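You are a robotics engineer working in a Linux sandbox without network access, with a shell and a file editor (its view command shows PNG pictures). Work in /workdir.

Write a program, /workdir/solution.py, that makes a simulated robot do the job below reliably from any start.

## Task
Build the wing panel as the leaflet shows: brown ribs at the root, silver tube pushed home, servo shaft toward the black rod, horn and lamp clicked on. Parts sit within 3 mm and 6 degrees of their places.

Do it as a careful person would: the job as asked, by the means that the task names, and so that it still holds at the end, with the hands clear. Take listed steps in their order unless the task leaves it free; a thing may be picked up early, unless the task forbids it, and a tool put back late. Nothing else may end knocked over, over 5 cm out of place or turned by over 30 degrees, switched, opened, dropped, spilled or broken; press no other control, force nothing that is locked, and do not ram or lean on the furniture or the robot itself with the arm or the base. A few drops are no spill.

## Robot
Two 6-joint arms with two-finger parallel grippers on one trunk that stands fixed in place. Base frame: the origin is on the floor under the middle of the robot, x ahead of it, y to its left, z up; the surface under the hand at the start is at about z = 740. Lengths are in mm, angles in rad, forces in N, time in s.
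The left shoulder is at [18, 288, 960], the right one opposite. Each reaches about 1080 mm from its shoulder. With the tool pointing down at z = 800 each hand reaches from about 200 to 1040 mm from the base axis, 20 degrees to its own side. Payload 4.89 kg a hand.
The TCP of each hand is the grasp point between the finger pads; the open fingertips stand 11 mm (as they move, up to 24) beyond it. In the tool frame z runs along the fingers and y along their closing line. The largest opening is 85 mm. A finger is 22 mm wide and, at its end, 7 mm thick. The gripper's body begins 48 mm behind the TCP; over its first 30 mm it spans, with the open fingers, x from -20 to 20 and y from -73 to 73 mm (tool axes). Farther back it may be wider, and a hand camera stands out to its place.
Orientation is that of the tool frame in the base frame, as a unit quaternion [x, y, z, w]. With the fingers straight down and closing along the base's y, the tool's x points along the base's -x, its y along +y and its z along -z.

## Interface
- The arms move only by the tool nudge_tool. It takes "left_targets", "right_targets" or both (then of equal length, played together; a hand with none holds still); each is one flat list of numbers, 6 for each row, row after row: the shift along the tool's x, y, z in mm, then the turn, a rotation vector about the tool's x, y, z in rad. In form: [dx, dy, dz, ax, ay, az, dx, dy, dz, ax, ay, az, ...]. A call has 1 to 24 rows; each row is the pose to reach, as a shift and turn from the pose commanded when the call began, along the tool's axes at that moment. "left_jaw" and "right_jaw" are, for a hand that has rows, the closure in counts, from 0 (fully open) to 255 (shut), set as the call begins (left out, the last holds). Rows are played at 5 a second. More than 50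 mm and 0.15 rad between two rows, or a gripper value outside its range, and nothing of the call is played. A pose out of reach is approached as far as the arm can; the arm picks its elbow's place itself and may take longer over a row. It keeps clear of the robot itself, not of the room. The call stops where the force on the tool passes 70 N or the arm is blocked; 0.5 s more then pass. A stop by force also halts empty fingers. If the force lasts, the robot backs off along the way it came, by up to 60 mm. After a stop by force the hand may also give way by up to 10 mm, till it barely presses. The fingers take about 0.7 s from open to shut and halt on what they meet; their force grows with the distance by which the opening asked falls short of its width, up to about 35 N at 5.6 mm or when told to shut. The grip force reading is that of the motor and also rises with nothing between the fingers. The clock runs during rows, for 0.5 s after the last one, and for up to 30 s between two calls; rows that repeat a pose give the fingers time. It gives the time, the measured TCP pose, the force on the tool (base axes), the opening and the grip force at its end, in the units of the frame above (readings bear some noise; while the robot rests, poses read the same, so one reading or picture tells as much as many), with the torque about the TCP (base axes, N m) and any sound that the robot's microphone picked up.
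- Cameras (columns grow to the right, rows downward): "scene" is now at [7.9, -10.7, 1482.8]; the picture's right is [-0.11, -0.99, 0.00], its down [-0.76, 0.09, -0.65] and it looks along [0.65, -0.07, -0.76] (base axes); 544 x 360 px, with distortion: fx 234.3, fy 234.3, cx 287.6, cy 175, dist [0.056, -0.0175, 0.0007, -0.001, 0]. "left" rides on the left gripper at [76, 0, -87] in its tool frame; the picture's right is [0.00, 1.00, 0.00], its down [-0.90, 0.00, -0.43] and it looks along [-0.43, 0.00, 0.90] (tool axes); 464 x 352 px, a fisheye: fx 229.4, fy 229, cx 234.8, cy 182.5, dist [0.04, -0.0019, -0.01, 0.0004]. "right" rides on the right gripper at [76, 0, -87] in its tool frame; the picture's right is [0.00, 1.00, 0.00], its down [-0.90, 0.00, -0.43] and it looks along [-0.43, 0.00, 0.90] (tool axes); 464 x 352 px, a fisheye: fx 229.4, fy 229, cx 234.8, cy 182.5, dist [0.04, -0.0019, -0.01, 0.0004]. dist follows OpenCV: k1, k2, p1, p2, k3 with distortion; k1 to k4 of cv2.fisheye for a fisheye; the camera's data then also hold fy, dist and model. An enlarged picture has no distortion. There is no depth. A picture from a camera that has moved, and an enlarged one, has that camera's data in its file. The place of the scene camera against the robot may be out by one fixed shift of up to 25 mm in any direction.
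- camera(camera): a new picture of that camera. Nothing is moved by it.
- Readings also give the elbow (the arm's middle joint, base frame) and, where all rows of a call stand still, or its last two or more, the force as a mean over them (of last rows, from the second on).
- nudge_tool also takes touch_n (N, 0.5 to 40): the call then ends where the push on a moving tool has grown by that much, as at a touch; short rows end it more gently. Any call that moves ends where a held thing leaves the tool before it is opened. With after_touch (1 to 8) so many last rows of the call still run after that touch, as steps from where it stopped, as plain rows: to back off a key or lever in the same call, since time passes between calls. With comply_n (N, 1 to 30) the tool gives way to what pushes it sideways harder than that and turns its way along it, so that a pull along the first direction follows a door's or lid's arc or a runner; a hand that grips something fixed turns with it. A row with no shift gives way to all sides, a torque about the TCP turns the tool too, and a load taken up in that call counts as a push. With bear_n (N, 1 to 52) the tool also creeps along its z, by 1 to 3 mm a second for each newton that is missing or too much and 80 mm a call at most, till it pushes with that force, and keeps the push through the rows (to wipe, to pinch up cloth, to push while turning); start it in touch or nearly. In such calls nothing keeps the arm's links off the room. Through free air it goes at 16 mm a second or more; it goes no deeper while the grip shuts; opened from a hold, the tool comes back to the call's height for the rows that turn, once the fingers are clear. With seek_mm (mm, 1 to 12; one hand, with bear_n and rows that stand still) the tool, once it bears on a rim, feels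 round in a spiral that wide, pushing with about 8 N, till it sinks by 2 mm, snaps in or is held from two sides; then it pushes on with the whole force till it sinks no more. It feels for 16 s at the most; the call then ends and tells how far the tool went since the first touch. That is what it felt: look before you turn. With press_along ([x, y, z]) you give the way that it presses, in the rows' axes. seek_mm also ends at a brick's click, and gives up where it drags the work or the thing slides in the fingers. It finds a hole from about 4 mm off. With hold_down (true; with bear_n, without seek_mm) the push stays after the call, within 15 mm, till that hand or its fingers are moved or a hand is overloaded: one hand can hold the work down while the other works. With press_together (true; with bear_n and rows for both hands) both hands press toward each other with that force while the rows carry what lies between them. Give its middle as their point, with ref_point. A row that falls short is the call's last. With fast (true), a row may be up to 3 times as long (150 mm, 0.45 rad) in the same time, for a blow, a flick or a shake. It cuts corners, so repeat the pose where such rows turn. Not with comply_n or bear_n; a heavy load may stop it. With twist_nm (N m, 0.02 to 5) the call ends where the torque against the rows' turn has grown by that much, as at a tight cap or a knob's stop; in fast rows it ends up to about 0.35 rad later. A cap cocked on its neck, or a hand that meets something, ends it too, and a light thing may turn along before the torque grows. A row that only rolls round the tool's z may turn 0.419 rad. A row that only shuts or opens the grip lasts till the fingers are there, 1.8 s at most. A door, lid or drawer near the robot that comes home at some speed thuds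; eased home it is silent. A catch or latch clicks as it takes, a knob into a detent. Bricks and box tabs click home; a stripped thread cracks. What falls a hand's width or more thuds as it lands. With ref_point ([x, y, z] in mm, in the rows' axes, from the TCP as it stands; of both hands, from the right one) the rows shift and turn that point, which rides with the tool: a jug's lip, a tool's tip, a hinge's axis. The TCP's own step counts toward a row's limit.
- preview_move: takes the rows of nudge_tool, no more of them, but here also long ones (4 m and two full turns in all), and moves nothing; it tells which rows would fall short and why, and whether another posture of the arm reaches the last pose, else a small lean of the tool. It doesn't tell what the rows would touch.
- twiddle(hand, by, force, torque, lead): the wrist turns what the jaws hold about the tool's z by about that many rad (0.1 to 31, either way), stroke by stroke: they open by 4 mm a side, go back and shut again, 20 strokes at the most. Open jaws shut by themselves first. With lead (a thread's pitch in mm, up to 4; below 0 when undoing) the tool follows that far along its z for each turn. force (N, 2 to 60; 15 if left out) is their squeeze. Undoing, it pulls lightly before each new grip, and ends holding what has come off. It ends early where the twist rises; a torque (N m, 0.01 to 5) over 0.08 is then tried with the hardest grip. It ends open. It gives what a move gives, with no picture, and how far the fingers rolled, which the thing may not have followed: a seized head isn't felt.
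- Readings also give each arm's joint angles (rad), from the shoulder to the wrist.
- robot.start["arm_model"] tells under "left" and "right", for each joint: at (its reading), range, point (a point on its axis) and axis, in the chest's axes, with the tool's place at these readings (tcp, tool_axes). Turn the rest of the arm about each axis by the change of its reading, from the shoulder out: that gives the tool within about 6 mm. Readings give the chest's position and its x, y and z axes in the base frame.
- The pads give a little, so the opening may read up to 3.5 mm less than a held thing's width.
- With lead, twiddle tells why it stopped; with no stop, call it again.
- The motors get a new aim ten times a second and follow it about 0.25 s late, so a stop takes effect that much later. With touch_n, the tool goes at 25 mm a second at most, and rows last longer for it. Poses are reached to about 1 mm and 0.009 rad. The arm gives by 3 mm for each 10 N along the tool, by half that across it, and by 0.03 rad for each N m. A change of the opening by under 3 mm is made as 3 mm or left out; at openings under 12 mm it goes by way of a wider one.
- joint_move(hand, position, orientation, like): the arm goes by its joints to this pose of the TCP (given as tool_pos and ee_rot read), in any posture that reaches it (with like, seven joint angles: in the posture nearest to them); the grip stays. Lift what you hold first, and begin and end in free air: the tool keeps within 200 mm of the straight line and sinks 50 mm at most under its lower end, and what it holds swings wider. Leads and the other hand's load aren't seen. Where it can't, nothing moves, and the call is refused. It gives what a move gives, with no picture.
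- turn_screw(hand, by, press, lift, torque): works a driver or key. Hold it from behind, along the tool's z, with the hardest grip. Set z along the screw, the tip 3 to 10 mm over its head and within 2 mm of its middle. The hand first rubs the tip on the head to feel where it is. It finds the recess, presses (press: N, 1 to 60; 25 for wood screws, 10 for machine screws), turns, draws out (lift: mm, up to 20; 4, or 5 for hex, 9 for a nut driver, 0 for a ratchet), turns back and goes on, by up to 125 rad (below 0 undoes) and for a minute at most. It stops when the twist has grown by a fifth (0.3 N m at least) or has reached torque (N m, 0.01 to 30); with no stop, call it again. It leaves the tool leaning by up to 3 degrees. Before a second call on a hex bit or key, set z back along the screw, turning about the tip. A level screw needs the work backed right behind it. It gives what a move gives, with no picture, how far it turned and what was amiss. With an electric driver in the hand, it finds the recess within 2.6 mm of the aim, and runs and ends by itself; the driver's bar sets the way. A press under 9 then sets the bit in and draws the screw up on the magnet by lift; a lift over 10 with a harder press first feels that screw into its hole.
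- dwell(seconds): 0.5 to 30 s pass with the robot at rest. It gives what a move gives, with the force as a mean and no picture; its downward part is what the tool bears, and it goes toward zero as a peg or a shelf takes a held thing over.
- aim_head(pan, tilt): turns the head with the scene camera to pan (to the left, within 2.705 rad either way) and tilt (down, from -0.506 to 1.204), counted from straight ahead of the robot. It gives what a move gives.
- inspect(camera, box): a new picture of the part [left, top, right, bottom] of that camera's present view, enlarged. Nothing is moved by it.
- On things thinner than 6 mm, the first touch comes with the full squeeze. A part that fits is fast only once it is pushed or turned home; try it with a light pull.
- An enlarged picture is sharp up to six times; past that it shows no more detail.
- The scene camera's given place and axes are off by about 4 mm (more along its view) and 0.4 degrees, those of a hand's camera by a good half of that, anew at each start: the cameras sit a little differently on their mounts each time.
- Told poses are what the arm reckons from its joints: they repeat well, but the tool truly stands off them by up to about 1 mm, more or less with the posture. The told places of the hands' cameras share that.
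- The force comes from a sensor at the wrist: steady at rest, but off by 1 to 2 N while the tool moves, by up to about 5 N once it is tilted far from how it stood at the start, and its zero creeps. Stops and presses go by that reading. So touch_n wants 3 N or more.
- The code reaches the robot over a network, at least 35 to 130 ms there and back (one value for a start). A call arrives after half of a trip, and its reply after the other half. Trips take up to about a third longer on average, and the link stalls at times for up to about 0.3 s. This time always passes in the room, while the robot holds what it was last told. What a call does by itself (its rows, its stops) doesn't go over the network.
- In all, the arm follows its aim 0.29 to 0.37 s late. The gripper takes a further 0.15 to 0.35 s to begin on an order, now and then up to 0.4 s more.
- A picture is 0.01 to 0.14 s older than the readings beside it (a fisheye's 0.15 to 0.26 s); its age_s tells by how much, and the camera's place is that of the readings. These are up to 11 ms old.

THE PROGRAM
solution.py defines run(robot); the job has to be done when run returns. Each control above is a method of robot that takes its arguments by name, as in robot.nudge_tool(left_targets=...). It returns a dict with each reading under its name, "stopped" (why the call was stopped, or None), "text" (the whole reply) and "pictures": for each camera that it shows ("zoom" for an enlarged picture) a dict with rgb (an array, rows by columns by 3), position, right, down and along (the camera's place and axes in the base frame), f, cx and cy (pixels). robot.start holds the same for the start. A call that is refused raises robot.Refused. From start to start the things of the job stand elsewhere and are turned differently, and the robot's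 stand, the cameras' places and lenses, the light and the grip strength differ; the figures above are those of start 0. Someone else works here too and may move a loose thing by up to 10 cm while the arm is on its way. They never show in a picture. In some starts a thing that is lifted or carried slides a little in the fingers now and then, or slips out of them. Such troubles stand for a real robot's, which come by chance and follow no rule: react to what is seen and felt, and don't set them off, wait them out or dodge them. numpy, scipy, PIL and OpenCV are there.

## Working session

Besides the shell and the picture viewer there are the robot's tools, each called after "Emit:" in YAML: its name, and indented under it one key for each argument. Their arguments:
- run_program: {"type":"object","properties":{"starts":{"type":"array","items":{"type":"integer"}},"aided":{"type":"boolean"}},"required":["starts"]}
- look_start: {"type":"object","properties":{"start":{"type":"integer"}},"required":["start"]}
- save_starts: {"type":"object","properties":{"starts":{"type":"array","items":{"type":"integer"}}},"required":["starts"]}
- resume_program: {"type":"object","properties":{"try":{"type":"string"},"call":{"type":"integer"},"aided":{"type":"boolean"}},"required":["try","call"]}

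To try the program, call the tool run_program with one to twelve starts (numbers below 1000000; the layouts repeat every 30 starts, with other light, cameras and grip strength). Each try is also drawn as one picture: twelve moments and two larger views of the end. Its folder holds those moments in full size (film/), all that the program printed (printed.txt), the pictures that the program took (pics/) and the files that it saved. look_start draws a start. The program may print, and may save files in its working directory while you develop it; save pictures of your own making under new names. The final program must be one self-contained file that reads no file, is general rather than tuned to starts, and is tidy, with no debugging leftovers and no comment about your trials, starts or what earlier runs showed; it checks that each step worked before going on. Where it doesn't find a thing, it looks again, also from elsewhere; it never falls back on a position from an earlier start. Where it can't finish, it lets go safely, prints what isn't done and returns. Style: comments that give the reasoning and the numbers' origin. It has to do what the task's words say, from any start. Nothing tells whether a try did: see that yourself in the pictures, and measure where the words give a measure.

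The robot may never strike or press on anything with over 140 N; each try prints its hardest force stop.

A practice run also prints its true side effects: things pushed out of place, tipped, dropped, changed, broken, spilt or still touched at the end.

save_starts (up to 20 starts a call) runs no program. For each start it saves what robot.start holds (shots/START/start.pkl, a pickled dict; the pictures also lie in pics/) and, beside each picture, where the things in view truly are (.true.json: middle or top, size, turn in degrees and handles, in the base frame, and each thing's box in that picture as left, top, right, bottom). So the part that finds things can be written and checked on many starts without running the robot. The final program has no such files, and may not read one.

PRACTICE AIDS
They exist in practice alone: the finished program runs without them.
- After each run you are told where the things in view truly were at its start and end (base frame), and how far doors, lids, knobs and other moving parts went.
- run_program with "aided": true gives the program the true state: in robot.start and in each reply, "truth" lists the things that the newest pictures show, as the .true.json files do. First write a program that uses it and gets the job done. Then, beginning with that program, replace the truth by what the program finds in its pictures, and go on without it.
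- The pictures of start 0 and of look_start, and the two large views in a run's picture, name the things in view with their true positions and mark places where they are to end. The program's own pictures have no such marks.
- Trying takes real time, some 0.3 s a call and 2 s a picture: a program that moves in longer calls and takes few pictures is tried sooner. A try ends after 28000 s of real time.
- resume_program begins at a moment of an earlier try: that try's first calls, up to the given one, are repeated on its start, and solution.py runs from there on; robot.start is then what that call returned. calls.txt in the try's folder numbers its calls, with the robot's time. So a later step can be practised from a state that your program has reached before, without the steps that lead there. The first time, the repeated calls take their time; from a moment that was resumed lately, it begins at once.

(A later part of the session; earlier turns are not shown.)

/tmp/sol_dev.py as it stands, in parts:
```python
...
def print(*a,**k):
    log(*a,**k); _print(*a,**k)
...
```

```bash
cd /workdir && head -c 29000 dev/src/60_build.py
```

```text
# ---------------------------------------------------------------------------------------------- building

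@dataclass
class Seat:
    """A place of the wing and the kind of part that belongs there."""
    name: str
    kind: Kind
    pose: np.ndarray        # in the frame of the base
    entry: float            # mm from where the part may first touch to home
    base: 'Seat' = None     # the seat of the part that it goes on; None for the jig
    clicks: bool = False
    slack: float = 1.8      # mm from home within which a touch is taken for the seat's end
    beyond: float = 3.5     # mm past home that the hand aims at, to be sure of that touch
    way: tuple = (0, 0, 1)  # out of the seat
    butts: bool = False     # whether the part is then slid against the stop at the root
    part: Thing = None

    @property
    def target(self):
        return (self.base.part.pose if self.base else np.eye(4)) @ self.pose


def leaflet_steps():
    """The seats in the leaflet's order."""
    spanwise = math.pi / 2
    tip = Seat('wing tip', WING_TIP, frame(25, TIP_SLOT, BED), 9.4)
    mount = Seat('servo mount', SERVO_MOUNT, frame(30, -215, 45.6), 12.4)
    servo = Seat('servo', AILERON_SERVO, frame(z=-6.2), 18.6, mount)
    # If the lower spar stood out by 1 mm, the wing tip would come down on its end and lever the ribs out.
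    return [Seat('lower spar', SPRUCE_SPAR, frame(0, -163.6, BED, spanwise), 7.3, butts=True),
            *(Seat(f'rib {number}', BROWN_RIB if number <= 3 else BALSA_RIB, frame(25, y, BED), 9.4)
              for number, y in enumerate(SLOTS, 1)),
            tip,
            Seat('front top spar', SPRUCE_SPAR, frame(0, -163.6, 52, spanwise), 6),
            Seat('rear top spar', SPRUCE_SPAR, frame(60, -163.6, 44.3, spanwise), 7),
            Seat('trailing edge', EDGE_STRIP, frame(122.6, -157, BED, -spanwise), 7),
            Seat('black rod', CARBON_ROD, frame(-46, -163.6, 45.2, spanwise), 7.5),
            # The tube passes the three brown ribs and ends at the fourth rib. It is aimed half a mm short of that,
            # since a push would tilt the rib and work the top spars along. It is lined up with its tip over the mat.
            Seat('silver tube', SILVER_TUBE, frame(22, -40, 40, spanwise), 160, way=(0, 1, 0), slack=5, beyond=0),
            mount, servo,
            Seat('lamp', RED_LAMP, frame(-0.8, 2, 28.1), 6.1, tip, True, 3.2),
            Seat('horn', SERVO_HORN, frame(SHAFT, 0, 29.6), 4.8, servo, True, 3.2)]


TOP_SPARS = Shape([box((-5, 5), (-339, 11), (52, 58)), box((55, 65), (-339, 11), (44.3, 50.3))])
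RUBS = ((0, 0), (1, 0), (-1, 0), (0, 1), (0, -1), (2, 0), (-2, 0))     # mm; the seats are tightest along x


class Builder(Planner):
    def __init__(self, robot):
        super().__init__(robot)
        self.seats = leaflet_steps()

    def arms_for(self, part):
        """The left arm reaches the whole jig with ease, so it comes first unless the part lies to the right of it."""
        return self.arms if part.pose[1, 3] > -330 else self.arms[::-1]

    def sight(self, part, target, arms, loyalty):
        """Looks at the part from where a hand will take it; gives that hand, or None if the part isn't there."""
        shape, pictures = part.shape, []
        take = self.choose_take(part, target, arms)
        if take:
            arm, opening, views = take.arm, take.opening, [self.standoff(take, 60)]
        else:
            arm, opening = arms[0], 40
            views = [frame(*carry(part.pose, shape.middle)[:2], shape.top(part.pose) + 70) @ DOWN]
        if shape.radius > 100:
            # Only an end shows how a long part lies lengthwise.
            along = (inv(part.pose) @ views[0])[0, 3]
            views.insert(0, shifted(views[0], part.pose[:3, 0] * (math.copysign(shape.high[0] - 35, along) - along)))
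        for view in views:
            self.travel(arm, arm.pulled_in(view), opening)
            pictures.append(arm.look(around(shape, part.pose, 20)))
        _, pose = self.matcher(part, pictures).recognise(part.pose, loyalty)
        seen = min(self.matcher(part, [picture]).support(pose) for picture in pictures)
        log('   sight', untwist(inv(part.pose) @ pose) * DEG, round(seen, 2))  #DEV
        show('sight', pictures, [(shape, pose, self.blockers(part))], part.kind.colour, part.pose, loyalty)  #DEV
        if seen < SEEN:
            part.lose(part.pose)
            return None
        part.pose = pose
        return arm

    def find(self, part, target):
        """Goes from guess to guess until a hand sees the part; gives that hand."""
        # From above, a rib or the trailing edge hardly shows which way round it is; the head saw that from the side.
        if part.snags and part.pose is not None:
            part.lose(part.pose)
        if part.pose is not None:
            loyalty = 0.3 if part.shape in (RIB, STRIP) or slant(part.pose) > 0.1 else 0.04
            if arm := self.sight(part, target, self.arms_for(part), loyalty):
                return arm
        for part.pose in self.guesses(part):
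            if arm := self.sight(part, target, self.arms_for(part), 0.3):
                return arm
        raise Trouble(f'the {part.kind.name} was not found')

    def grasp(self, part, hold):
        """Goes in from the standoff and closes the fingers on the part."""
        arm, tool = hold.arm, hold.tool
        log('   grasp', arm.name, carry(hold.grip.tool, hold.grip.contact[:3, 3]), 'dir', hold.grip.tool[:3, 2], 'w', round(hold.grip.width, 1), 'lean', round(slant(tool @ DOWN), 2), 'roll', round(arm.posture(tool).roll, 2), 'cost', round(hold.cost, 1), 'call', self.link.robot.n)  #DEV
        arm.feel(tool, 5, 4)
        miss = untwist(inv(tool) @ arm.tool)
        if norm(miss[:3]) > 2.4:
            self.failed_grips.append(tool[:3, 3])
            raise Trouble(f'the fingers met something on their way to the {part.kind.name}')
        arm.set_fingers(0)
        log('   closed', arm.width, 'miss', miss * DEG, 'force', arm.reading('wrist_force'))  #DEV
        if not max(1.5, hold.grip.width - 4.5) < arm.width < hold.grip.width + 2:
            arm.set_fingers(hold.opening)
            self.failed_grips.append(tool[:3, 3])
            part.lose(part.pose)
            raise Trouble(f'the fingers did not close on the {part.kind.name}')
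        # The fingers centre and align the part; only along their faces does it keep the offset that it had.
        part.berth, part.snags = part.pose, 0
        arm.held, arm.grip = part, replace(hold.grip, tool=hold.grip.tool @ twist(miss * (1, 0, 1, 0, 1, 0)))
        part.pose = arm.load

    def release(self, hold):
        """Opens the fingers and backs them away."""
        arm = hold.arm
        arm.held.pose, arm.held = arm.load, None
        arm.set_fingers(hold.opening)
        arm.back_off(50)

    def clear_out(self, arm):
        """Lifts the hand off the work; a tube that is part way in the wing is first drawn out along itself."""
        if arm.held and arm.held.kind is SILVER_TUBE and any(
                TUBE.gap(rib.shape, inv(arm.load) @ rib.pose, 1) < 0 or rib.shape.hides(
                    carry(inv(rib.pose) @ arm.load, [(-92, 0, 4)]), carry(inv(rib.pose) @ arm.load, (92, 0, 4)), -1)[0]
                for rib in self.others(arm.held) if rib.placed and rib.kind is BROWN_RIB):
            depth = SLOTS[0] + 20 - carry(arm.load, TUBE.corners)[:, 1].min()
            outward = arm.load[:3, 0] * np.sign(arm.load[1, 0])
            arm.feel(shifted(arm.tool, outward * depth), 8, 4)
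        if arm.tool[2, 3] < 100:
            arm.move(arm.pulled_in(raised(arm.tool, 25)))

    def drag(self, part):
        """Draws the part to a freer place under a light push of the shut fingers."""
        push = self.drag_way(part)
        if push is None:
            part.snags += 1
            self.failed_grips.append(carry(part.pose, part.shape.middle))
            raise Trouble(f'the fingers cannot get at the {part.kind.name}')
        arm, tool, way = push
        log('   drag', arm.name, tool[:3, 3], way, 'call', self.link.robot.n)  #DEV
        self.travel(arm, raised(tool, max(12, part.shape.top(part.pose) + 30 - tool[2, 3])), 0)
        arm.feel(raised(tool, -4), 3, 2)
        part.lose(shifted(part.pose, way))
        poses = arm.path(arm.tool, shifted(arm.tool, way), 6)
        arm.follow(poses[:1] + poses, bear_n=5)
        log('   dragged', (arm.tool - tool)[:3, 3], arm.reading('wrist_force'), self.link.reply['stopped'])  #DEV

    def hand_over(self, giver, hold):
        """Takes the part to the meeting place, where the other hand looks at it and takes it over."""
        part, taker = giver.held, hold.arm
        self.travel(giver, hold.pose @ giver.grip.tool, room=15)
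        part.pose = hold.pose
        try:
            self.travel(taker, hold.backed(130), hold.opening)
            taker.move(hold.backed(60))
            giver.move(hold.pose @ giver.grip.tool)
            pictures = [camera.look(around(part.shape, part.pose, 15)) for camera in (taker, giver, self.head)]
            for picture in pictures:
                picture.blockers = [giver.body, taker.body]
            matcher = self.matcher(part, pictures).about(giver.grip.tool @ giver.grip.contact)
            seen, hold.pose = matcher.confirm(part.pose, (2, 2, 2, 0.03, 0.03, 0.02), (7, 4, 5, 0.1, 0.2, 0.05))
            log('   meeting', untwist(inv(part.pose) @ hold.pose) * DEG, round(seen, 2))  #DEV
            if seen < 0.2:
                raise Trouble(f'the {part.kind.name} is not seen in the fingers')
            taker.move(hold.backed(45))
            self.grasp(part, hold)
            self.release(Hold(giver, giver.grip, hold.pose))
        finally:
            idle = giver if taker.held else taker
            idle.back_off(90)
            self.park(idle)

    def lay_down(self, arm, target=None):
        """Lays the held part on a free place, if it can be in a way that helps toward the target."""
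        part = arm.held
        take = Hold(arm, arm.grip, arm.load)
        hold = self.stopover(part, take, target) or self.stopover(part, take)
        if hold:
            log('   lay down', untwist(hold.pose) * DEG, 'call', self.link.robot.n)  #DEV
            self.travel(arm, raised(hold.tool, 25))
        # With no such place, it is set down where it is.
        arm.feel(hold.tool if hold else raised(arm.tool, -part.shape.bottom(arm.load)), 4, 2.5)
        self.release(hold or take)
        part.lose(part.pose)

    def pictures_of(self, arm, part, target, near):
        """Pictures of a part at its seat, anchored to the jig by a wide one that takes in the near points."""
        pictures = [arm.look(near)]
        if part.shape.radius < 50:
            pictures.append(arm.look(np.vstack([around(part.shape, pose, 10) for pose in (part.pose, target)])))
        elif part.kind is SILVER_TUBE:
            pictures.append(arm.look(around(TUBE, part.pose, 5)))
        self.anchor(arm, pictures)
        if part.shape.radius > 50:
            pictures.append(self.head.look(around(part.shape, part.pose, 20)))
            pictures[-1].blockers.append(arm.body)
            self.anchor(self.head, pictures[-1:])
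        return pictures

    def measure(self, arm, seat):
        """Sees how the held part sits in the fingers and where its seat is, both in the same pictures."""
        part, shape, colour = arm.held, arm.held.shape, arm.held.kind.colour
        part.pose = arm.load
        near = carry(arm.tool, box((-15, 110), (-60, 60), (20, 50)))
        if part.kind is SILVER_TUBE:
            near = box((-30, 80), (-10, 60), (BED, 55))
        pictures = self.pictures_of(arm, part, seat.target, near)
        if shape.radius < 50:
            pictures = pictures[1:]
        # A part can slide along the fingers' faces and pivot between them; the thin trailing edge can also roll.
        matcher = Matcher(pictures, shape, 'pale' if colour == 'white' else colour, self.blockers(part),
                          arm.grip.tool @ arm.grip.contact)
        spread = (6 * (not shape.slender), 0, 5, 0.12 * (part.kind is EDGE_STRIP), 0.12, 0)
        seen, pose = matcher.confirm(part.pose, (0.7, 0.4, 0.3, 0.005, 0.005, 0.01), spread)
        if shape.slender:
            pose = self.matcher(part, pictures[-1:]).lengthwise(pose)
        log('   held', untwist(inv(part.pose) @ pose) * DEG, round(seen, 2), 'jig', untwist(arm.jig)[:3], 'call', self.link.robot.n)  #DEV
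        if seen < 0.2:
            raise Trouble(f'the {part.kind.name} is not seen in the fingers')
        part.pose, arm.grip = pose, replace(arm.grip, tool=inv(pose) @ arm.tool)
        if seat.base:
            base = seat.base.part
            before = base.pose  #DEV
            base.pose = self.matcher(base, pictures).refine(base.pose, (1, 1, 0.2, 0.01, 0.01, 0.03))
            log('   base', untwist(inv(before) @ base.pose) * DEG)  #DEV
            show('base', pictures, [(base.shape, base.pose, self.blockers(base))])  #DEV
        elif seat.kind is SERVO_MOUNT:
            spars = [thing for thing in self.things if thing.kind is SPRUCE_SPAR]
            shift = Matcher(pictures, TOP_SPARS, 'spruce', self.blockers(*spars)).refine(
                np.eye(4), (1, 1e-3, 1e-3, 1e-5, 1e-5, 1e-5))
            log('   spars', untwist(shift))  #DEV
            seat.pose = frame(30 + shift[0, 3] - seat.pose[0, 3]) @ seat.pose

    def put(self, seat, hold):
        """Lowers the held part into its seat, or slides the tube in, and lets go."""
        arm, part, way = hold.arm, hold.arm.held, np.array(seat.way, float)
        likeness, is_tube = inv(seat.target) @ hold.pose, seat.kind is SILVER_TUBE
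        sideways = np.array([[1.0, 0, 0], np.cross(way, (1, 0, 0))])

        def tool_at(distance, shift=(0, 0)):
            return shifted(seat.target @ likeness @ arm.grip.tool, way * distance + shift @ sideways)

        def short():
            return (arm.tool - tool_at(0))[:3, 3] @ way

        def line_up(hover):
            """Measures and corrects until that changes little; gives the shift that is still called for."""
            for gap in (hover, 7, 7, 7):
                before = tool_at(seat.entry + gap)
                arm.move(before)
                self.measure(arm, seat)
                change = untwist(inv(before) @ tool_at(seat.entry + gap))
                if gap == 7 and norm(change[:3]) + part.shape.radius * norm(change[3:]) < 2.5:
                    break
            arm.move(tool_at(seat.entry + 3))
            # The arm shifts by whole mm, and turns by steps of 0.01 rad, which tells at the far end of the tube.
            lead = (-TUBE.high[0], 0, 4) if is_tube else part.shape.middle
            return np.round(sideways @ (carry(seat.target @ likeness, lead) - carry(arm.load, lead)))

        def goes_home(aim, rubs):
            """Where it jams, the part is rubbed sideways under a light push.

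            A rib is easily pushed over, so the tube creeps, and is drawn back before each new aim."""
            for rub in rubs:
                if any(rub):
                    arm.move(tool_at(short() + (3 if is_tube else -1), aim + rub))
                arm.feel(tool_at(-seat.beyond, aim + rub), *((4, 0.7) if is_tube else (5, 1.5)))
                log('   feel', aim + rub, untwist(inv(seat.target @ likeness) @ arm.load) * DEG, arm.reading('wrist_force'), self.link.reply['stopped'])  #DEV
                if short() < seat.slack:
                    return not seat.clicks or self.click(arm, tool_at(-16, rub))
            # That near home the part is in its guides; whether it sits right shows once the fingers are off it.
            return len(rubs) > 1 and short() < 4 and not seat.clicks

        # A long part that has pivoted in the fingers hangs much lower at one end.
        hover = 22 if part.shape.slender else 7
        self.travel(arm, tool_at(seat.entry + hover + 6), room=hover + 1)
        for rubs in (RUBS[:1], RUBS, RUBS):
            if goes_home(line_up(hover), rubs):
                if seat.butts:
                    arm.feel(frame(y=5) @ arm.tool, 4, 0.5)
                    log('   butt', untwist(inv(seat.target @ likeness) @ arm.load) * DEG, arm.reading('wrist_force'), self.link.reply['stopped'])  #DEV
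                self.release(hold)
                part.pose = seat.target
                return
            arm.move(shifted(arm.tool, way * (seat.entry + hover - short())))
            if not self.seating(part, Hold(arm, arm.grip, arm.load), seat.target):
                raise Trouble('as it sits in the fingers, they would be in the way')
        raise Trouble(f'the {seat.name} does not go home')

    def click(self, arm, beyond):
        """Presses toward a pose beyond the seat, harder each time, until the part is heard to snap on."""
        self.link.heard = ''
        for force in (12, 18, 24, 30):
            arm.feel(beyond, force, 1.5)
            log('   press', force, arm.tool[:3, 3] - beyond[:3, 3] - 16 * UP, arm.reading('wrist_force'), self.link.heard)  #DEV
            if 'snap' in self.link.heard or 'click' in self.link.heard:
                return True
        return False

    def inspect(self, arm, part):
        """Sees how a part sits that has just been put in its seat."""
        tilt, target = min(0.15, 6 / part.shape.radius), part.pose
        pictures = self.pictures_of(arm, part, target, carry(arm.tool, box((-30, 110), (-60, 60), (70, 100))))
        seen, pose = self.matcher(part, pictures).confirm(target, (1, 1, 0.2, 0.005, 0.005, tilt / 8),
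                                                          (6 * (not part.shape.slender), 4, 6, 0.03, tilt, tilt))
        if part.shape.slender:
            pose = self.matcher(part, pictures[-1:]).lengthwise(pose)
        log('   placed', untwist(inv(target) @ pose) * DEG, round(seen, 2))  #DEV
        part.pose = pose
        if seen < SEEN:
            part.lose(target)

    @staticmethod
    def at_home(part, seat):
        """Whether no corner of the part is more than the task's 3 mm from its place."""
        return part.pose is not None and any(
            norm(carry(part.pose @ likeness, part.shape.corners) - carry(seat.target, part.shape.corners), axis=1).max() < 3
            for likeness in part.kind.likenesses)

    def fetch(self, part, seat):
        """Finds and takes the part; gives the arm that holds it, or None if it needed no taking or only a drag."""
        arm = self.find(part, seat.target)
        if self.at_home(part, seat) and not seat.clicks:
            seat.part = part
            return None
        take = self.choose_take(part, seat.target, [arm])
        if take is None and self.choose_take(part, seat.target, [self.partner(arm)]):
            arm = self.sight(part, seat.target, [self.partner(arm)], 0.3)
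            take = arm and self.choose_take(part, seat.target, [arm])
        if take:
            self.travel(arm, self.standoff(take, 15), take.opening, 5)
            self.grasp(part, take)
            self.clear_out(arm)
            return arm
        if arm:
            self.drag(part)
        return None

    def deliver(self, arm, seat):
        """Takes the held part to its seat, or else one step nearer to that."""
        part = arm.held
        take = Hold(arm, arm.grip, arm.load)
        hold = self.seating(part, take, seat.target)
        if hold is None and part.shape.radius > 50:
            if meeting := self.handover(part, take, self.seatings(part, seat.target)):
                self.hand_over(arm, meeting)
                arm = meeting.arm
                hold = self.seating(part, replace(meeting, grip=arm.grip), seat.target)
        if hold is None:
            self.lay_down(arm, seat.target)
            return
        self.put(seat, hold)
        if not seat.clicks:
            self.inspect(arm, part)
        if self.at_home(part, seat):
            seat.part = part

    def free_hands(self):
        for arm in self.arms:
            self.clear_out(arm)
            if arm.held:
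                self.lay_down(arm)

    def fit(self, seat):
        """Gets a part into the seat, with as many new beginnings as slips and moved parts call for."""
        loose = [thing for thing in self.things if thing.kind is seat.kind and not thing.placed]
        loose.sort(key=lambda thing: FREE if thing.pose is None else norm((thing.pose - seat.target)[:3, 3]))
        for attempt in range(10):
            try:
                if attempt:
                    self.free_hands()
                # A part that is hemmed in may come free as the others of its kind are used.
                if arm := self.fetch(min(loose, key=lambda thing: thing.snags), seat):
                    self.deliver(arm, seat)
            except Trouble as trouble:
                print(f'{seat.name}: {trouble}')
            if seat.part:
                seat.part.placed = True
                return
        raise Trouble(f'the {seat.name} could not be fitted')

    def true_up(self, seat):
        """Looks at the servo mount again and slides it back where pressing on the horn has shifted it."""
        part = seat.part
        for _ in range(4):
            try:
                self.free_hands()
                hold = next(self.holds(part, seat.target, part.kind.fitting_grips, self.arms))
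                self.travel(hold.arm, hold.backed(50), hold.opening)
                part.pose = seat.target
                self.inspect(hold.arm, part)
                if part.pose is None:
                    raise Trouble('it is not seen in its place')
                if norm((part.pose - seat.target)[:3, 3]) < 1.6:
                    return
                hold.pose = part.pose
                self.grasp(part, hold)
                hold.arm.feel(seat.target @ hold.arm.grip.tool, 8, 1)
                self.release(hold)
            except Trouble as trouble:
                print(f'{seat.name}: {trouble}')
        seat.part = None

    def prepare(self):
        self.find_jig()
        self.survey()
        for thing in self.things:  #DEV
            log(thing.kind.name if thing.kind else '-', None if thing.pose is None else (untwist(thing.pose) * DEG)[[0, 1, 5]].round(), end='; ')  #DEV
        for arm in self.arms:
            self.calibrate(arm)

    def build(self):
        for seat in self.seats:
            if seat.part is None:
                log('==', seat.name, 'call', self.link.robot.n, 't', self.link.reply['clock']); snapshot(self)  #DEV
                self.fit(seat)
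        self.true_up(next(seat for seat in self.seats if seat.kind is SERVO_MOUNT))

    def finish(self):
        """Leaves the hands empty and clear of the work, and tells what is not done."""
        try:
            self.free_hands()
            for arm in self.arms:
                self.park(arm)
        except Trouble as trouble:
            print(trouble)
        missing = [seat.name for seat in self.seats if seat.part is None]
        print(f'Not done: {", ".join(missing)}.' if missing else 'The wing panel is built.')


def run(robot):
    builder = Builder(robot)
    try:
        builder.prepare()
        builder.build()
    except Trouble as trouble:
        print(trouble)
    finally:
        builder.finish()
```

```bash
cd /workdir && tail -c +29001 dev/src/60_build.py; cat dev/hooks.py
```

```text
# ---- development only
import pickle as _pk, io as _io, base64 as _b64, zlib as _zl
np.set_printoptions(precision=2,suppress=True,linewidth=170,legacy='1.25')
def _pack(r):
    r=dict(r); r['pictures']={k:{**v,'rgb':None} for k,v in r.get('pictures',{}).items()}
    r.pop('arm_model',None); r['text']=r.get('text','')[:2500]; return r
class _Rec:
    def __init__(s,robot):
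        s._r=robot; s.start=robot.start; s.Refused=robot.Refused; s._f=open('rec.pkl','wb'); s.n=0
        _pk.dump(('start',{},_pack(robot.start)),s._f)
    def __getattr__(s,name):
        def f(**k):
            s.n+=1
            r=getattr(s._r,name)(**k)
            _pk.dump((name,k,_pack(r)),s._f); s._f.flush(); return r
        return f
def _names():
    return {k:v for k,v in globals().items() if isinstance(v,(Shape,Kind)) or (isinstance(v,type) and v.__module__==Shape.__module__)}
def snapshot(builder):
    robot=builder.link.robot
    if getattr(robot,'replay',False) is True: return
    builder.link.reply=_pack(builder.link.reply)
    for c in (builder.head,*builder.arms): c.data={**c.data,'rgb':None}
    o=builder.overview; builder.overview=(cv2.imencode('.jpg',cv2.resize(o.rgb,None,fx=.25,fy=.25,interpolation=cv2.INTER_AREA))[1],o.focal/4,o.centre/4,o.pose,o.mat)
    with open(f'state_{robot.n+_OFFSET[0]}.pkl','wb') as f: _pickler(f,robot).dump(builder)
    builder.overview=o
def restore(data,robot):
    names={**_names(),'robot':robot}
    class U(_pk.Unpickler):
        def persistent_load(s,k): return gripper(*k) if isinstance(k,tuple) else names[k]
    b=U(_io.BytesIO(data)).load()
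    if isinstance(getattr(b,'overview',None),tuple): b.overview=Picture(cv2.imdecode(b.overview[0],1),*b.overview[1:4],b.overview[4]); b.overview.mat=MAT
    return b
_run=run; _OFFSET=[0]; _STATE=None
def run(robot):
    robot=robot if getattr(robot,'replay',False) is True else _Rec(robot)
    if _STATE:
        builder=restore(_zl.decompress(_b64.b64decode(_STATE)),robot)
        builder.link.reply={**builder.link.reply,**robot.start}
        fresh=leaflet_steps()
        for old,new in zip(builder.seats,fresh): new.part=old.part
        builder.seats=fresh
        Builder.prepare=lambda self:None
        Builder.__new__=lambda cls,*a:builder
        Builder.__init__=lambda self,*a:None
    _run(robot)
DEG=np.array([1,1,1,57.3,57.3,57.3]); _shown=[0]; SHOW=[None]
_cases=[]
def _pickler(f,robot=None):
    ids={id(v):k for k,v in _names().items()}; ids[id(robot)]='robot'
    class P(_pk.Pickler):
        def persistent_id(s,o): return ids.get(id(o)) or getattr(o,'_key',None) if isinstance(o,Shape) else ids.get(id(o)) if o is not None else None
    return P(f)
_gripper=gripper
def gripper(*a):
    g=_gripper(*a); g._key=a; return g
_picture=Camera.picture
def _numbered(self,*a):
    p=_picture(self,*a); p.call=self.link.robot.n; p.mat=self.mat
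    if max(p.rgb.shape)>700 and not SHOW[0] and getattr(self.link.robot,'replay',False) is not True: cv2.imwrite(f'pano_{p.call}.jpg',p.rgb[:,:,::-1],[1,97,cv2.IMWRITE_JPEG_SAMPLING_FACTOR,0x111111])
    return p
Camera.picture=_numbered
def show(tag,pictures,items,*extra):
    _shown[0]+=1
    if SHOW[0]: return SHOW[0](_shown[0],tag,pictures,items)
    if not _cases: _cases.append(open('cases.pkl','wb'))
    f=_io.BytesIO(); _pickler(f).dump((tag,[(p.call,p.focal,p.centre,p.pose,p.mat,p.blockers) for p in pictures],items,extra))
    _pk.dump(f.getvalue(),_cases[0]); _cases[0].flush()
_print=print; _log=[]
def log(*a,**k):
    # the long log goes to a file, so that the reply of a run stays short
    if _log==[]: _log.append(open('log.txt','w'))
    _print(*a,**k,file=_log[0],flush=True)
def print(*a,**k):
    log(*a,**k); _print(*a,**k)
# fault injection: the fingers are opened for a moment somewhere along a carry
_FAULTS={}; _fault={'rng':None,'due':{}}
_grasp=Builder.grasp
def _faulty_grasp(self,part,hold):
    _grasp(self,part,hold)
    if _fault['rng'] is None: _fault['rng']=np.random.default_rng([_FAULTS.get('seed',0),int(abs(self.left.jig[1,3])*7)])
    rng=_fault['rng']; p=_FAULTS.get(part.kind.name,_FAULTS.get('all',0)); first=not hasattr(part,'_tried'); part._tried=True
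    rows=_FAULTS.get('early',7) if rng.random()<_FAULTS.get('share',0.7) else _FAULTS.get('rows',22)
    _fault['due'][hold.arm.name]=int(rng.integers(2,rows)) if first and rng.random()<p else None
Builder.grasp=_faulty_grasp
_play=Arm.play
def _faulty_play(self,poses,opening=None,**o):
    due=_fault['due'].get(self.name)
    if due is None or not self.held or o: return _play(self,poses,opening,**o)
    if due>=len(poses):
        _fault['due'][self.name]-=len(poses); return _play(self,poses,opening,**o)
    _fault['due'][self.name]=None; log('   INJECT')
    if due>1: _play(self,poses[:due-1])
    _play(self,poses[max(due-1,0):due+2],self.width+12)
    _play(self,[self.tool],0); return _play(self,[self.tool])
Arm.play=_faulty_play

# aided runs: how far each part truly ends from its place
_finish=Builder.finish
def _judged(self):
    _finish(self)
    if 'truth' not in self.link.reply: return
    self.head.aim((20,-160,0)); truth=self.link.reply['truth']; out=[]
    names={'spar':'spruce spar','brown rib':'plywood rib','balsa rib':'balsa rib','wing tip':'white wing tip','trailing edge':'trailing edge strip','black rod':'carbon rod','silver tube':'aluminium joiner tube','servo mount':'servo mount','servo':'aileron servo'}
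    jig=self.left.jig
    for seat in self.seats:
        if seat.kind.name not in names: continue
        target=seat.target if not seat.base else seat.base.pose@seat.pose
        want=carry(jig@target,seat.kind.shape.middle)+(0,0,0.7)
        errs=[np.array(t['centre'])-want for t in truth if t['name']==names[seat.kind.name]]
        e=min(errs,key=norm) if errs else np.full(3,999)
        if norm(e)>2.0: out.append(f'{seat.name} {e.round(1).tolist()}')
    print('OFF:',out)
Builder.finish=_judged

# with faults, a seat that fails is skipped, so that the later parts are tested too
_fit=Builder.fit
def _skipping(self,seat):
    if not _FAULTS: return _fit(self,seat)
    if seat.base and not seat.base.part: return
    try: _fit(self,seat)
    except Trouble as t: print('FAILED',t)
Builder.fit=_skipping
```

```bash
cd /workdir && cat dev/lg.sh; cat dev/ed.py; cat dev/track.py; sed -n 1,60p dev/cases.py; for r in 022_start12 022_start17 022_start5 023_start9 024_start0; do echo $r; awk '/^== trailing/,/^== black/' runs/$r/log.txt | grep -E 'held|placed|sight' | cut -c1-110; done
```

```text
#!/bin/bash
# lg.sh folder from-seat [to-seat] : the short log of a part of a run
awk -v a="== $2" -v b="== $3" 'index($0,a)==1{p=1} p&&b!="== "&&index($0,b)==1{exit} p' runs/$1/log.txt | grep -v "^     near\|^     fits\|ways\|lengthwise\|spots" | sed 's/array//g; s/  */ /g; s/stopped in row \([0-9]*\).*/stop/; s/ jig \[.*\] call/ call/; s/\[ /[/g; s/ \]/]/g' | cut -c1-135
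def sub(f,*pairs):
    p='/workdir/dev/src/'+f; s=open(p).read()
    for a,b in zip(pairs[::2],pairs[1::2]):
        if isinstance(a,tuple):
            i=s.index(a[0]); j=s.index(a[1],i) if a[1] else len(s); s=s[:i]+b+s[j:]
        else:
            assert a in s,(f,a); s=s.replace(a,b)
    open(p,'w').write(s)
"""track.py folder name first last: the true poses of things of that name, whenever they change"""
import sys; sys.path.insert(0,'/workdir/dev')
from dbg import *
R=records(sys.argv[1]); old=set()
for n in range(0,min(len(R),int(sys.argv[4])+1)):
    t=[(tuple(int(v) for v in x['centre']),int(x['yaw']),x['tilt']) for x in (R[n][2].get('truth') or []) if sys.argv[2] in x['name']]
    new=[x for x in t if x not in old]
    if t: old=set(t)|({o for o in old} if not new else set())
    if new and n>=int(sys.argv[3]): print(n,*new,end=' | ')
print()
"""cases.py folder first last [cols] [scale] [tags]: draws the fits that a run made between those calls"""
import sys; sys.path.insert(0,'/workdir/dev')
from rp import *
def cases(S,folder,first=0,last=1e9,tags=None):
    f=open(folder+'/cases.pkl','rb'); files=picfiles(folder)
    while True:
        try: tag,ps,items,extra=S.restore(pickle.load(f),None)
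        except EOFError: return
        if not first<=ps[-1][0]<=last or (tags and tag not in tags): continue
        pictures=[]
        for call,focal,centre,pose,mat,bl in ps:
            pano=f'{folder}/pano_{call}.jpg'; p=S.Picture(cv2.imread(pano if os.path.exists(pano) else files[call])[:,:,::-1].copy(),focal,centre,pose,mat); p.blockers=bl; p.call=call; p.mat=mat; pictures.append(p)
        yield tag,pictures,items,extra
def name(S,sh): return next(k for k,v in vars(S).items() if v is sh)
if __name__=='__main__':
    S=devlib(); a=sys.argv; ims=[]; sc=float(a[5]) if len(a)>5 else 1
    for tag,pictures,items,extra in cases(S,a[1],int(a[2]),int(a[3]),a[6].split(',') if len(a)>6 else None):
        for p in pictures:
            im=None
            for (sh,T,bl),c in list(zip(items,((255,0,255),(0,255,255))))[::-1]: im=draw(S,p,sh,T,im,c,sc,bl)
            cv2.putText(im,f'{p.call} {tag}',(3,14),0,.5,(0,0,255),1); ims.append(im)
    tile(ims,int(a[4]) if len(a)>4 else 4)
022_start12
   sight [ 1.41  0.76  0.04  0.01  0.   -0.08] 0.75
   held [-1.5   0.02  2.98  1.67 -0.16 -0.16] 0.63 jig [769.03 264.81 738.57] call 454
   held [-0.64 -0.2  -0.33 -0.35 -0.52 -0.53] 0.73 jig [768.75 265.07 738.3 ] call 457
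   held [ 0.18  0.18  0.03  0.01 -0.06  0.04] 0.74 jig [768.89 264.81 738.4 ] call 460
   held [ 0.32 -0.07  1.32  1.66 -1.54 -0.26] 0.69 jig [768.92 264.71 738.39] call 466
   held [-0.25  0.24  0.03 -0.01  0.01  0.09] 0.68 jig [768.9  264.88 738.6 ] call 469
   placed [-0.3   1.07  0.15  0.05 -0.    0.05] 0.65
022_start17
   sight [-1.48 -0.47 -0.04 -0.01 -0.03 -0.07] 0.79
   held [-0.45  0.01 -0.11  0.1   0.09 -0.32] 0.66 jig [718.62 315.88 738.97] call 402
   held [0.05 0.44 0.22 0.05 0.   0.09] 0.71 jig [718.48 315.67 739.49] call 405
   placed [0.09 1.1  0.22 0.02 0.09 0.14] 0.68
022_start5
   sight [-0.68 -0.35  0.04  0.01  0.02 -0.  ] 0.78
   held [0.4  0.51 0.43 0.06 0.02 0.17] 0.75 jig [667.85 264.3  738.64] call 396
   held [0.07 0.03 0.25 0.06 0.05 0.01] 0.76 jig [668.16 264.38 738.51] call 399
   placed [0.27 1.16 0.19 0.05 0.06 0.12] 0.74
023_start9
   sight [-2.13 -0.34  0.   -0.   -0.01 -0.01] 0.75
   held [ 1.34 -0.75 -0.16  0.13  0.19 -0.03] 0.74 jig [667.15 115.38 739.24] call 367
   held [-0.02 -0.34 -0.14  0.12  0.07 -0.07] 0.74 jig [667.25 115.35 738.96] call 370
   placed [0.58 0.95 0.21 0.05 0.07 0.04] 0.72
024_start0
```

```bash
cd /workdir && awk '/^== horn/,0' runs/025_start2/log.txt | grep -v -E '^     (near|ways)' | cut -c1-190 | head -70
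```

```text
== horn call 821 t 1086.5
   sight [ 1.45 -0.49 -0.02  0.   -0.   -0.3 ] 0.6
   grasp left [0.  0.  4.5] dir [ 0.  0. -1.] w 11.0 lean 0.0 roll 1.04 cost 1.3 call 830
   closed 10.9 miss [ 0.21  0.06  0.4   0.14 -0.12  0.11] force [-0.3, 0.3, 0.8]
   INJECT
   DROP at [-167.37   45.4    54.37   -0.13   -0.06   44.1 ] width 0.0 call 837
horn: the horn slipped out of the fingers
   spots [(0.4, array([-178.,   28.])), (2.8, array([100.,  29.])), (3.5, array([ 121., -366.])), (4.3, array([ -59., -127.])), (8.0, array([ 114., -987.])), (8.9, array([  224., -1060.]))]
     fits [(7, 0.85, 0.51), (3, 0.85, 0.51), (6, 0.81, 0.53), (2, 0.8, 0.52)] cover 0.7 odd 0.0
   discover [-178.   28.   15.] 0.51 (array([-170.21,   30.66,    4.59]), array([-0.92,  0.39, -0.  ]), array([ 0.,  0., -1.])) call 854
   sight [-0.13 -0.16 -0.02 -0.01 -0.01  0.68] 0.5
   drag right [-164.97   28.32   32.97] [-13.76   5.98   0.  ] call 858
   dragged [-12.82   5.47   0.35] [2.0, -1.6, 4.9] None
   spots [(0.2, array([-188.,   33.])), (2.9, array([100.,  29.])), (3.4, array([ 120., -366.])), (4.3, array([ -59., -126.])), (5.3, array([ -17., -344.])), (8.0, array([ 114., -988.]))]
     fits [(8, 0.87, 0.52), (3, 0.87, 0.52), (2, 0.81, 0.53), (7, 0.81, 0.52)] cover 0.72 odd 0.0
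   discover [-188.   33.   15.] 0.52 (array([-180.77,   35.66,    4.51]), array([-0.92,  0.39,  0.  ]), array([ 0.,  0., -1.])) call 884
   sight [-0.08  0.15 -0.03 -0.01 -0.01  0.67] 0.51
   drag right [-175.45   33.64   32.89] [-13.77   5.95   0.  ] call 888
   dragged [-13.82   5.59   0.41] [1.5, -1.3, 4.7] None
   spots [(0.2, array([-199.,   38.])), (3.0, array([101.,  28.])), (3.5, array([ 121., -366.])), (4.4, array([ -59., -126.])), (5.4, array([ -17., -345.])), (8.0, array([ 113., -988.]))]
     fits [(7, 0.87, 0.53), (3, 0.87, 0.53), (6, 0.83, 0.54), (2, 0.83, 0.54)] cover 0.72 odd 0.0
   discover [-199.   38.   15.] 0.53 (array([-192.45,   41.07,    4.69]), array([-0.93,  0.38, -0.  ]), array([ 0.,  0., -1.])) call 914
   sight [ 0.01  0.08 -0.02 -0.01 -0.01  0.83] 0.52
   drag right [-187.22   39.08   33.06] [-13.81   5.85   0.  ] call 918
   dragged [-13.02   5.99   0.33] [1.8, -1.2, 5.0] None
   spots [(0.2, array([-211.,   44.])), (3.1, array([100.,  29.])), (3.6, array([ 121., -366.])), (4.5, array([ -59., -125.])), (8.0, array([ 113., -988.])), (9.0, array([  224., -1060.]))]
     fits [(2, 0.88, 0.53), (1, 0.83, 0.54), (3, 0.78, 0.51), (6, 0.78, 0.51)] cover 0.72 odd 0.0
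   discover [-211.   44.   15.] 0.53 (array([-204.25,   46.86,    4.65]), array([-0.93,  0.37, -0.  ]), array([ 0.,  0., -1.])) call 944
   sight [-0.49  0.05 -0.03 -0.01 -0.02  0.85] 0.56
   drag right [-198.56   44.67   33.04] [-13.83   5.82   0.  ] call 948
   dragged [-12.96   5.95   0.04] [1.3, -0.7, 5.4] None
   spots [(0.2, array([-223.,   49.])), (3.2, array([100.,  29.])), (3.7, array([ 121., -366.])), (4.6, array([ -59., -126.])), (8.1, array([ 113., -987.])), (9.0, array([  224., -1060.]))]
     fits [(4, 0.85, 0.55), (2, 0.84, 0.55), (3, 0.8, 0.56), (1, 0.79, 0.56)] cover 0.58 odd 0.0
   discover [-223.   49.   15.] 0.55 (array([-216.11,   52.3 ,    4.62]), array([-0.93,  0.38, -0.  ]), array([ 0.,  0., -1.])) call 974
   sight [-0.23  0.04 -0.02 -0.01 -0.02  0.59] 0.61
   drag right [-210.67   50.15   32.99] [-13.83   5.81   0.  ] call 978
   dragged [-12.83   5.91   0.27] [1.2, -0.2, 3.8] None
   spots [(0.5, array([-229.,   52.])), (3.2, array([100.,  29.])), (3.7, array([ 120., -366.])), (4.7, array([ -59., -126.])), (8.2, array([ 113., -987.])), (9.1, array([  224., -1060.]))]
     fits [(1, 0.65, 0.49), (7, 0.6, 0.47), (0, 0.59, 0.47), (3, 0.58, 0.45)] cover 0.25 odd 0.0
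   discover [-229.   52.   15.] 0.49 (array([-227.5 ,   55.64,    4.5 ]), array([-0.98,  0.19,  0.  ]), array([-0., -0.,  1.])) call 1004
   sight [-0.24 -0.2   0.02 -0.01  0.02 -9.93] 0.66
   grasp left [0.  0.  4.5] dir [ 0.  0. -1.] w 11.0 lean 0.0 roll -0.08 cost 1.2 call 1011
   closed 10.9 miss [-0.2  -0.16  0.38 -0.09 -0.01 -0.14] force [-0.3, 0.0, 0.9]
   held [ 0.46  0.17 -0.08 -0.01 -0.01  0.06] 0.42 jig [667.01 116.   738.97] call 1021
   base [ 0.54 -0.16 -0.01  0.04  0.1   0.16]
   feel [0. 0.] [ 0.2  -0.3   4.83 -0.07 -0.14 -0.13] [-0.5, 0.3, 1.4] stopped in row 6 (left hand): the force on the tool changed by as much as was asked; the commanded pose now lies on the
   held [ 0.6   0.19 -0.05 -0.01  0.04  0.05] 0.44 jig [666.91 116.17 738.74] call 1027
   base [ 0.2  -0.19 -0.01  0.07  0.04  0.28]
   feel [1. 0.] [ 0.48 -0.01  4.82 -0.14 -0.14  0.1 ] [0.0, 0.4, 1.3] stopped in row 6 (left hand): the force on the tool changed by as much as was asked; the commanded pose now lies on the 
   feel [2. 0.] [ 1.67 -0.22  5.02 -0.14 -0.14  0.1 ] [-0.6, 0.4, 2.3] stopped in row 4 (left hand): the force on the tool changed by as much as was asked; the commanded pose now lies on the
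   feel [0. 0.] [-0.23 -0.15  4.81 -0.03 -0.14  0.1 ] [-0.3, 0.1, 1.9] stopped in row 4 (left hand): the force on the tool changed by as much as was asked; the commanded pose now lies on the
   feel [1. 1.] [ 1.18  0.64  5.02 -0.03 -0.14  0.1 ] [-0.6, 0.1, 1.9] stopped in row 4 (left hand): the force on the tool changed by as much as was asked; the commanded pose now lies on the
   feel [ 1. -1.] [ 0.86 -0.96  4.92 -0.03 -0.14  0.1 ] [-0.7, 0.3, 1.8] stopped in row 4 (left hand): the force on the tool changed by as much as was asked; the commanded pose now lies on t
   feel [3. 0.] [ 2.87 -0.44  4.92 -0.14 -0.14  0.1 ] [-0.9, -0.1, 1.8] stopped in row 4 (left hand): the force on the tool changed by as much as was asked; the commanded pose now lies on th
   feel [-1.  0.] [-0.73 -0.24  4.81 -0.03 -0.14  0.1 ] [-0.4, 0.1, 1.9] stopped in row 3 (left hand): the force on the tool changed by as much as was asked; the commanded pose now lies on t
   held [ 0.05 -0.09  0.01 -0.    0.01 -0.07] 0.43 jig [667.06 116.   738.9 ] call 1045
   base [-0.18 -0.2   0.01  0.05 -0.02  0.14]
   feel [0. 0.] [ 0.37  0.02  4.86 -0.2  -0.11 -0.11] [-0.4, 0.6, 1.4] stopped in row 6 (left hand): the force on the tool changed by as much as was asked; the commanded pose now lies on the
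   feel [1. 0.] [ 1.27 -0.1   4.56 -0.2  -0.11 -0.11] [-0.5, 0.1, 2.2] stopped in row 4 (left hand): the force on the tool changed by as much as was asked; the commanded pose now lies on the
   feel [-1.  0.] [-0.44 -0.12  4.86 -0.08 -0.11 -0.11] [-0.4, 0.1, 2.2] stopped in row 4 (left hand): the force on the tool changed by as much as was asked; the commanded pose now lies on t
   feel [0. 1.] [-0.43  0.33  4.75 -0.2  -0.11 -0.11] [0.2, 0.2, 1.9] stopped in row 4 (left hand): the force on the tool changed by as much as was asked; the commanded pose now lies on the 
   feel [ 0. -1.] [-0.35 -0.92  4.46 -0.08 -0.11 -0.11] [-0.2, 0.0, 2.1] stopped in row 4 (left hand): the force on the tool changed by as much as was asked; the commanded pose now lies on t
   feel [2. 0.] [ 1.36 -0.3   4.66 -0.2  -0.11 -0.11] [-0.9, 0.4, 2.3] stopped in row 4 (left hand): the force on the tool changed by as much as was asked; the commanded pose now lies on the
   feel [-2.  0.] [-1.45 -0.76  4.65 -0.2  -0.11 -0.11] [-0.3, 0.1, 1.9] stopped in row 4 (left hand): the force on the tool changed by as much as was asked; the commanded pose now lies on t
horn: the horn does not go home
   lay down [-110. -320.    0.    0.    0.    0.] call 1060
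   spots [(0.6, array([-112., -318.])), (1.6, array([ 120., -366.])), (3.7, array([100.,  29.])), (4.3, array([ -59., -127.])), (5.5, array([ 113., -987.])), (6.4, array([  224., -1059.]))]
     fits [(11, 0.79, 0.48), (5, 0.79, 0.48), (1, 0.79, 0.48), (10, 0.75, 0.5)] cover 0.61 odd 0.0
   discover [-112. -318.   15.] 0.48 (array([-103.27, -320.29,    4.83]), array([ 1.  , -0.04, -0.  ]), array([-0.,  0., -1.])) call 1085
   sight [-0.3  -0.26  0.02 -0.    0.01 -0.6 ] 0.64
```

```bash
cd /workdir && dev/lg.sh 025_start11 lamp | head -48; cat dev/rp.py | head -60; cat dev/dbg.py | head -60
```

```text
== lamp call 861 t 1204.4
 sight [-0.39 -1.77 -0.01 0. 0.01 9.01] 0.63
 grasp right [0. 0. 5.] dir [0. 0. -1.] w 13.0 lean 0.0 roll 0.14 cost 1.0 call 870
 closed 12.7 miss [0.2 -0.06 0.09 0.1 -0.12 0.08] force [-1.2, -0.7, 0.7]
 INJECT
 DROP at [-181.68 -337.84 53.58 0.05 -0.13 -159.27] width 0.0 call 877
lamp: the lamp slipped out of the fingers
 discover [-189. -337. 15.] 0.59 (([-182.13, -338.15, 8.17]), ([-0.61, 0.68, -0.42]), ([-0.28, 0.31, 0.91])) call 894
 sight [-0.48 -0.51 -0.23 -2.55 0.01 5.53] 0.68
 grasp right [0. 0. 5.] dir [-0.39 0. -0.92] w 13.0 lean 0.03 roll -0.97 cost 1.1 call 901
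 closed 12.7 miss [0.06 0.33 0.13 -0.14 0.23 -0.] force [-1.3, -0.2, 0.7]
 held [-0.04 0.25 0. -0. 0. 0.] 0.15 call 911
lamp: the lamp is not seen in the fingers
 lay down [10. -410. 3.65 0. 0. 0.] call 912
 discover [-3. -407. 15.] 0.59 (([5.5 , -410.37, 7.66]), ([-0.82, 0.55, -0.15]), ([-0.13, 0.09, 0.99])) call 935
 sight [-0.24 0.21 -0.04 0.71 -0.01 -4.53] 0.69
 grasp right [0. 0. 5.] dir [0.2 0. -0.98] w 13.0 lean 0.05 roll -0.72 cost 2.1 call 942
 closed 12.7 miss [0.49 0.42 0.01 -0.04 0.06 -0.11] force [-1.6, -0.5, 1.7]
 held [0. -0.25 0.02 0.01 -0.02 0.] 0.33 call 954
 base [0.55 -0.08 0.01 0.05 -0.07 -0.28]
 feel [0. 0.] [-0.02 0.14 0.89 0.04 -0.16 0.03] [-0.4, 0.2, 3.0] stop
 press 12 [0.29 -0.03 0.68] [-0.8, -0.2, 4.2] 
 press 18 [0.39 0.27 -2.02] [-1.4, -0.1, 3.0] heard: snap
== horn call 961 t 1338.0
 sight [-0.13 0.14 -0.03 0. -0. 0.12] 0.58
 grasp left [0. 0. 4.5] dir [0. 0. -1.] w 11.0 lean 0.0 roll -1.48 cost 1.4 call 970
 closed 10.8 miss [-0.2 -0.38 -0.25 0.06 0.06 -0.01] force [1.0, 1.0, 0.5]
 INJECT
 DROP at [-52.23 -165.66 81.32 -0.12 0.09 -14.86] width 0.0 call 980
horn: the horn slipped out of the fingers
 discover [-105. -45. 15.] 0.54 (([-98.52, -42.11, 3.84]), ([-0.6 , 0.79, -0.16]), ([-0.08, 0.14, 0.99])) call 996
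 sight [-0.01 0.21 0.03 -0.23 0.04 1.4] 0.54
 drag left [-95.47 -46.6 34.37] [-5.48 -13.96 0.] call 1000
 dragged [-5.31 -13.67 -1.56] [0.3, 0.7, 0.0] None
 discover [-104. -46. 15.] 0.58 (([-97.88, -42.56, 5.71]), ([-0.65, 0.75, 0.11]), ([-0.1 , 0.06, -0.99])) call 1022
 sight [-0.4 -0.04 -0.05 0.05 -0.02 -0.36] 0.57
horn: the fingers cannot get at the horn
 discover [-105. -46. 15.] 0.57 (([-97.89, -42.89, 6.04]), ([-0.64, 0.76, 0.11]), ([-0.11, 0.05, -0.99])) call 1043
 sight [0.03 -0.08 0.01 0.01 -0.01 -0.1] 0.55
horn: the fingers cannot get at the horn
 discover [-105. -46. 15.] 0.57 (([-98.18, -42.63, 6.67]), ([-0.65, 0.75, 0.11]), ([-0.1 , 0.06, -0.99])) call 1064
 sight [-0.14 -0.13 0.01 0.03 -0.01 -0.16] 0.55
horn: the fingers cannot get at the horn
 discover [-105. -46. 15.] 0.57 (([-97.82, -42.82, 5.77]), ([-0.65, 0.75, 0.11]), ([-0.1 , 0.06, -0.99])) call 1085
 discover [106. 30. 15.] 0.28 (([117.13, 28.56, 13.02]), ([-0.9 , 0.19, -0.4]), ([-0.31, 0.36, 0.88])) call 1093
 discover [120. -366. 15.] 0.4 (([119.56, -366.69, 14.64]), ([-0.99, -0.11, 0.01]), ([0.03, -0.36, -0.93])) call 1103
 discover [-98. -43. 0.] 0.56 (([-98.1 , -42.88, 6.22]), ([-0.65, 0.75, 0.12]), ([-0.11, 0.06, -0.99])) call 1113
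 sight [-6.69 -2.95 1.09 -0.07 2.52 6.45] 0.34
"""rp.py folder state_call upto [cols] [scale] [tags]: replays a part of a run with the present code, drawing the fits"""
import sys,os,glob,importlib.util; sys.path.insert(0,'/workdir/dev')
from dbg import *
def devlib():
    src=''.join(open(f).read() for f in sorted(glob.glob('/workdir/dev/src/[0-9]*.py')))+open('/workdir/dev/hooks.py').read()
    open('/tmp/sol_dev.py','w').write(src); sys.path.insert(0,'/tmp')
    import sol_dev; sol_dev.log=sol_dev.print=print; return sol_dev
def load(S,folder,call,upto=None,base=0):
    r=Replay(folder,upto); r.n=call-base
    b=S.restore(open(f'{folder}/state_{call}.pkl','rb').read(),r); return b
if __name__=='__main__':
    S=devlib(); folder=sys.argv[1]; call=int(sys.argv[2]); upto=int(sys.argv[3]); cols=int(sys.argv[4]) if len(sys.argv)>4 else 4
    sc=float(sys.argv[5]) if len(sys.argv)>5 else 1; tags=sys.argv[6].split(',') if len(sys.argv)>6 else None
    base=min(int(f.split('_')[-1][:-4]) for f in glob.glob(folder+'/state_*.pkl')); base=base if records(folder)[0][2].get('clock',0)>1 else 0
    b=load(S,folder,call,upto-base,base); ims=[]
    def show(n,tag,pictures,items):
        if tags and tag not in tags: return
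        for p in pictures:
            im=None
            for (sh,T,bl),c in zip(items,((255,0,255),(0,255,255))): im=draw(S,p,sh,T,im,c,sc,bl)
            cv2.putText(im,f'{b.link.robot.n+base} {tag}',(3,14),0,.5,(0,0,255),1); ims.append(im)
    S.SHOW[0]=show
    try: b.build()
    except (End,S.Trouble) as e: print(e)
    if ims: tile(ims,cols)
import json,sys,glob,cv2,numpy as np
np.set_printoptions(precision=2,suppress=True,linewidth=170)
def lib(upto=99):
    src=''.join(open(f).read() for f in sorted(glob.glob('/workdir/dev/src/[0-9]*.py')) if int(f.split('/')[-1][:2])<=upto)
    open('/tmp/sol_lib.py','w').write(src); sys.path.insert(0,'/tmp')
    import sol_lib; return sol_lib
def loadpic(path):
    c=json.load(open(path+'.json')); c['rgb']=cv2.imread(path+'.png')[:,:,::-1].copy(); return c
def tile(ims,cols,out='/tmp/m.png'):
    h=max(i.shape[0] for i in ims); w=max(i.shape[1] for i in ims); rows=(len(ims)+cols-1)//cols
    M=np.zeros((rows*h,cols*w,3),np.uint8)
    for k,i in enumerate(ims): M[k//cols*h:k//cols*h+i.shape[0],k%cols*w:k%cols*w+i.shape[1]]=i
    cv2.imwrite(out,M)
def truth(s):
    out={}
    for cam in('scene','left','right'):
        t=json.load(open(f'/workdir/shots/{s}/pics/000_{cam}.true.json')); t=t if isinstance(t,list) else t['things']
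        for x in t: out[(x['name'],tuple(x['centre']))]=x
    return list(out.values())
def told(S,d):
    T=np.eye(4); T[:3,:3]=S.Rotation.from_matrix(np.c_[d['right'],d['down'],d['along']]).as_matrix(); T[:3,3]=d['position']; return T
def pic(S,path):
    d=loadpic(path); m=S.mat_colour(d['rgb']); return S.Picture(d['rgb'],d['f'],(d['cx'],d['cy']),S.frame(z=-740)@told(S,d),S.MAT if m is None else m)
def draw(S,p,shape,T,im=None,col=(255,0,255),sc=1,blockers=()):
    if im is None: im=cv2.resize(p.rgb[:,:,::-1].copy(),None,fx=sc,fy=sc,interpolation=cv2.INTER_CUBIC)
    e=S.Edges(p,shape,T,blockers,5000)
    if len(e):
        for u,v in p.pixels(e.points,T): cv2.circle(im,(int(((u+.5)*sc-.5)*8),int(((v+.5)*sc-.5)*8)),5,col,-1,cv2.LINE_AA,3)
    return im
import pickle
def records(folder):
    out=[]; f=open(folder+'/rec.pkl','rb')
    while True:
        try: out.append(pickle.load(f))
        except Exception: return out
_files={}
def picfiles(folder):
    if folder not in _files:
        R=records(folder); files=sorted((f for f in glob.glob(folder+'/pics/*.png') if f.split('/')[-1][0].isdigit() and not f.split('/')[-1].startswith('000_')),key=lambda f:int(f.split('/')[-1].split('_')[0]))
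        ns=[n for n,(name,k,r) in enumerate(R) if n and r['pictures']]
        _files[folder]=dict(zip(ns[::-1],files[::-1])) if len(files)!=len(ns) else dict(zip(ns,files))
    return _files[folder]
def unpack(r,folder,n):
    def rgb(k):
        im=cv2.imread(picfiles(folder)[n] if n else f'{folder}/pics/000_{k}.png'); return None if im is None else im[:,:,::-1].copy()
    r=dict(r); r['pictures']={k:{**v,'rgb':rgb(k)} for k,v in r['pictures'].items()}; return r
class End(BaseException): pass
class Replay:
    replay=True
    class Refused(Exception): pass
    def __init__(s,folder,upto=None):
        s.recs=records(folder); s.folder=folder; s.start=unpack(s.recs[0][2],folder,0); s.n=0; s.upto=upto
    def __getattr__(s,name):
        def f(**k):
            s.n+=1
            if s.n>=len(s.recs) or (s.upto and s.n>s.upto): raise End('end of record')
            if s.recs[s.n][0]!=name: raise End(f'diverged at {s.n}: {name} vs {s.recs[s.n][0]}')
            return unpack(s.recs[s.n][2],s.folder,s.n)
        return f
NAMES={'spruce spar':('SPAR',0),'plywood rib':('RIB',90),'balsa rib':('RIB',90),'white wing tip':('TIP',90),'carbon rod':('ROD',0),'aluminium joiner tube':('TUBE',0),'trailing edge strip':('STRIP',0),'servo mount':('MOUNT',90),'aileron servo':('SERVO',0)}
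```

```bash
cd /workdir && python dev/cases.py runs/025_start11 894 912 4 0.6 && cp /tmp/m.png /tmp/m1.png && python dev/cases.py runs/025_start11 996 1026 4 0.6 && python - <<'E'
import cv2,numpy as np
a=cv2.imread('/tmp/m1.png');b=cv2.imread('/tmp/m.png');print(a.shape,b.shape)
E
```

```text
(556, 3644, 3) (834, 3644, 3)
```

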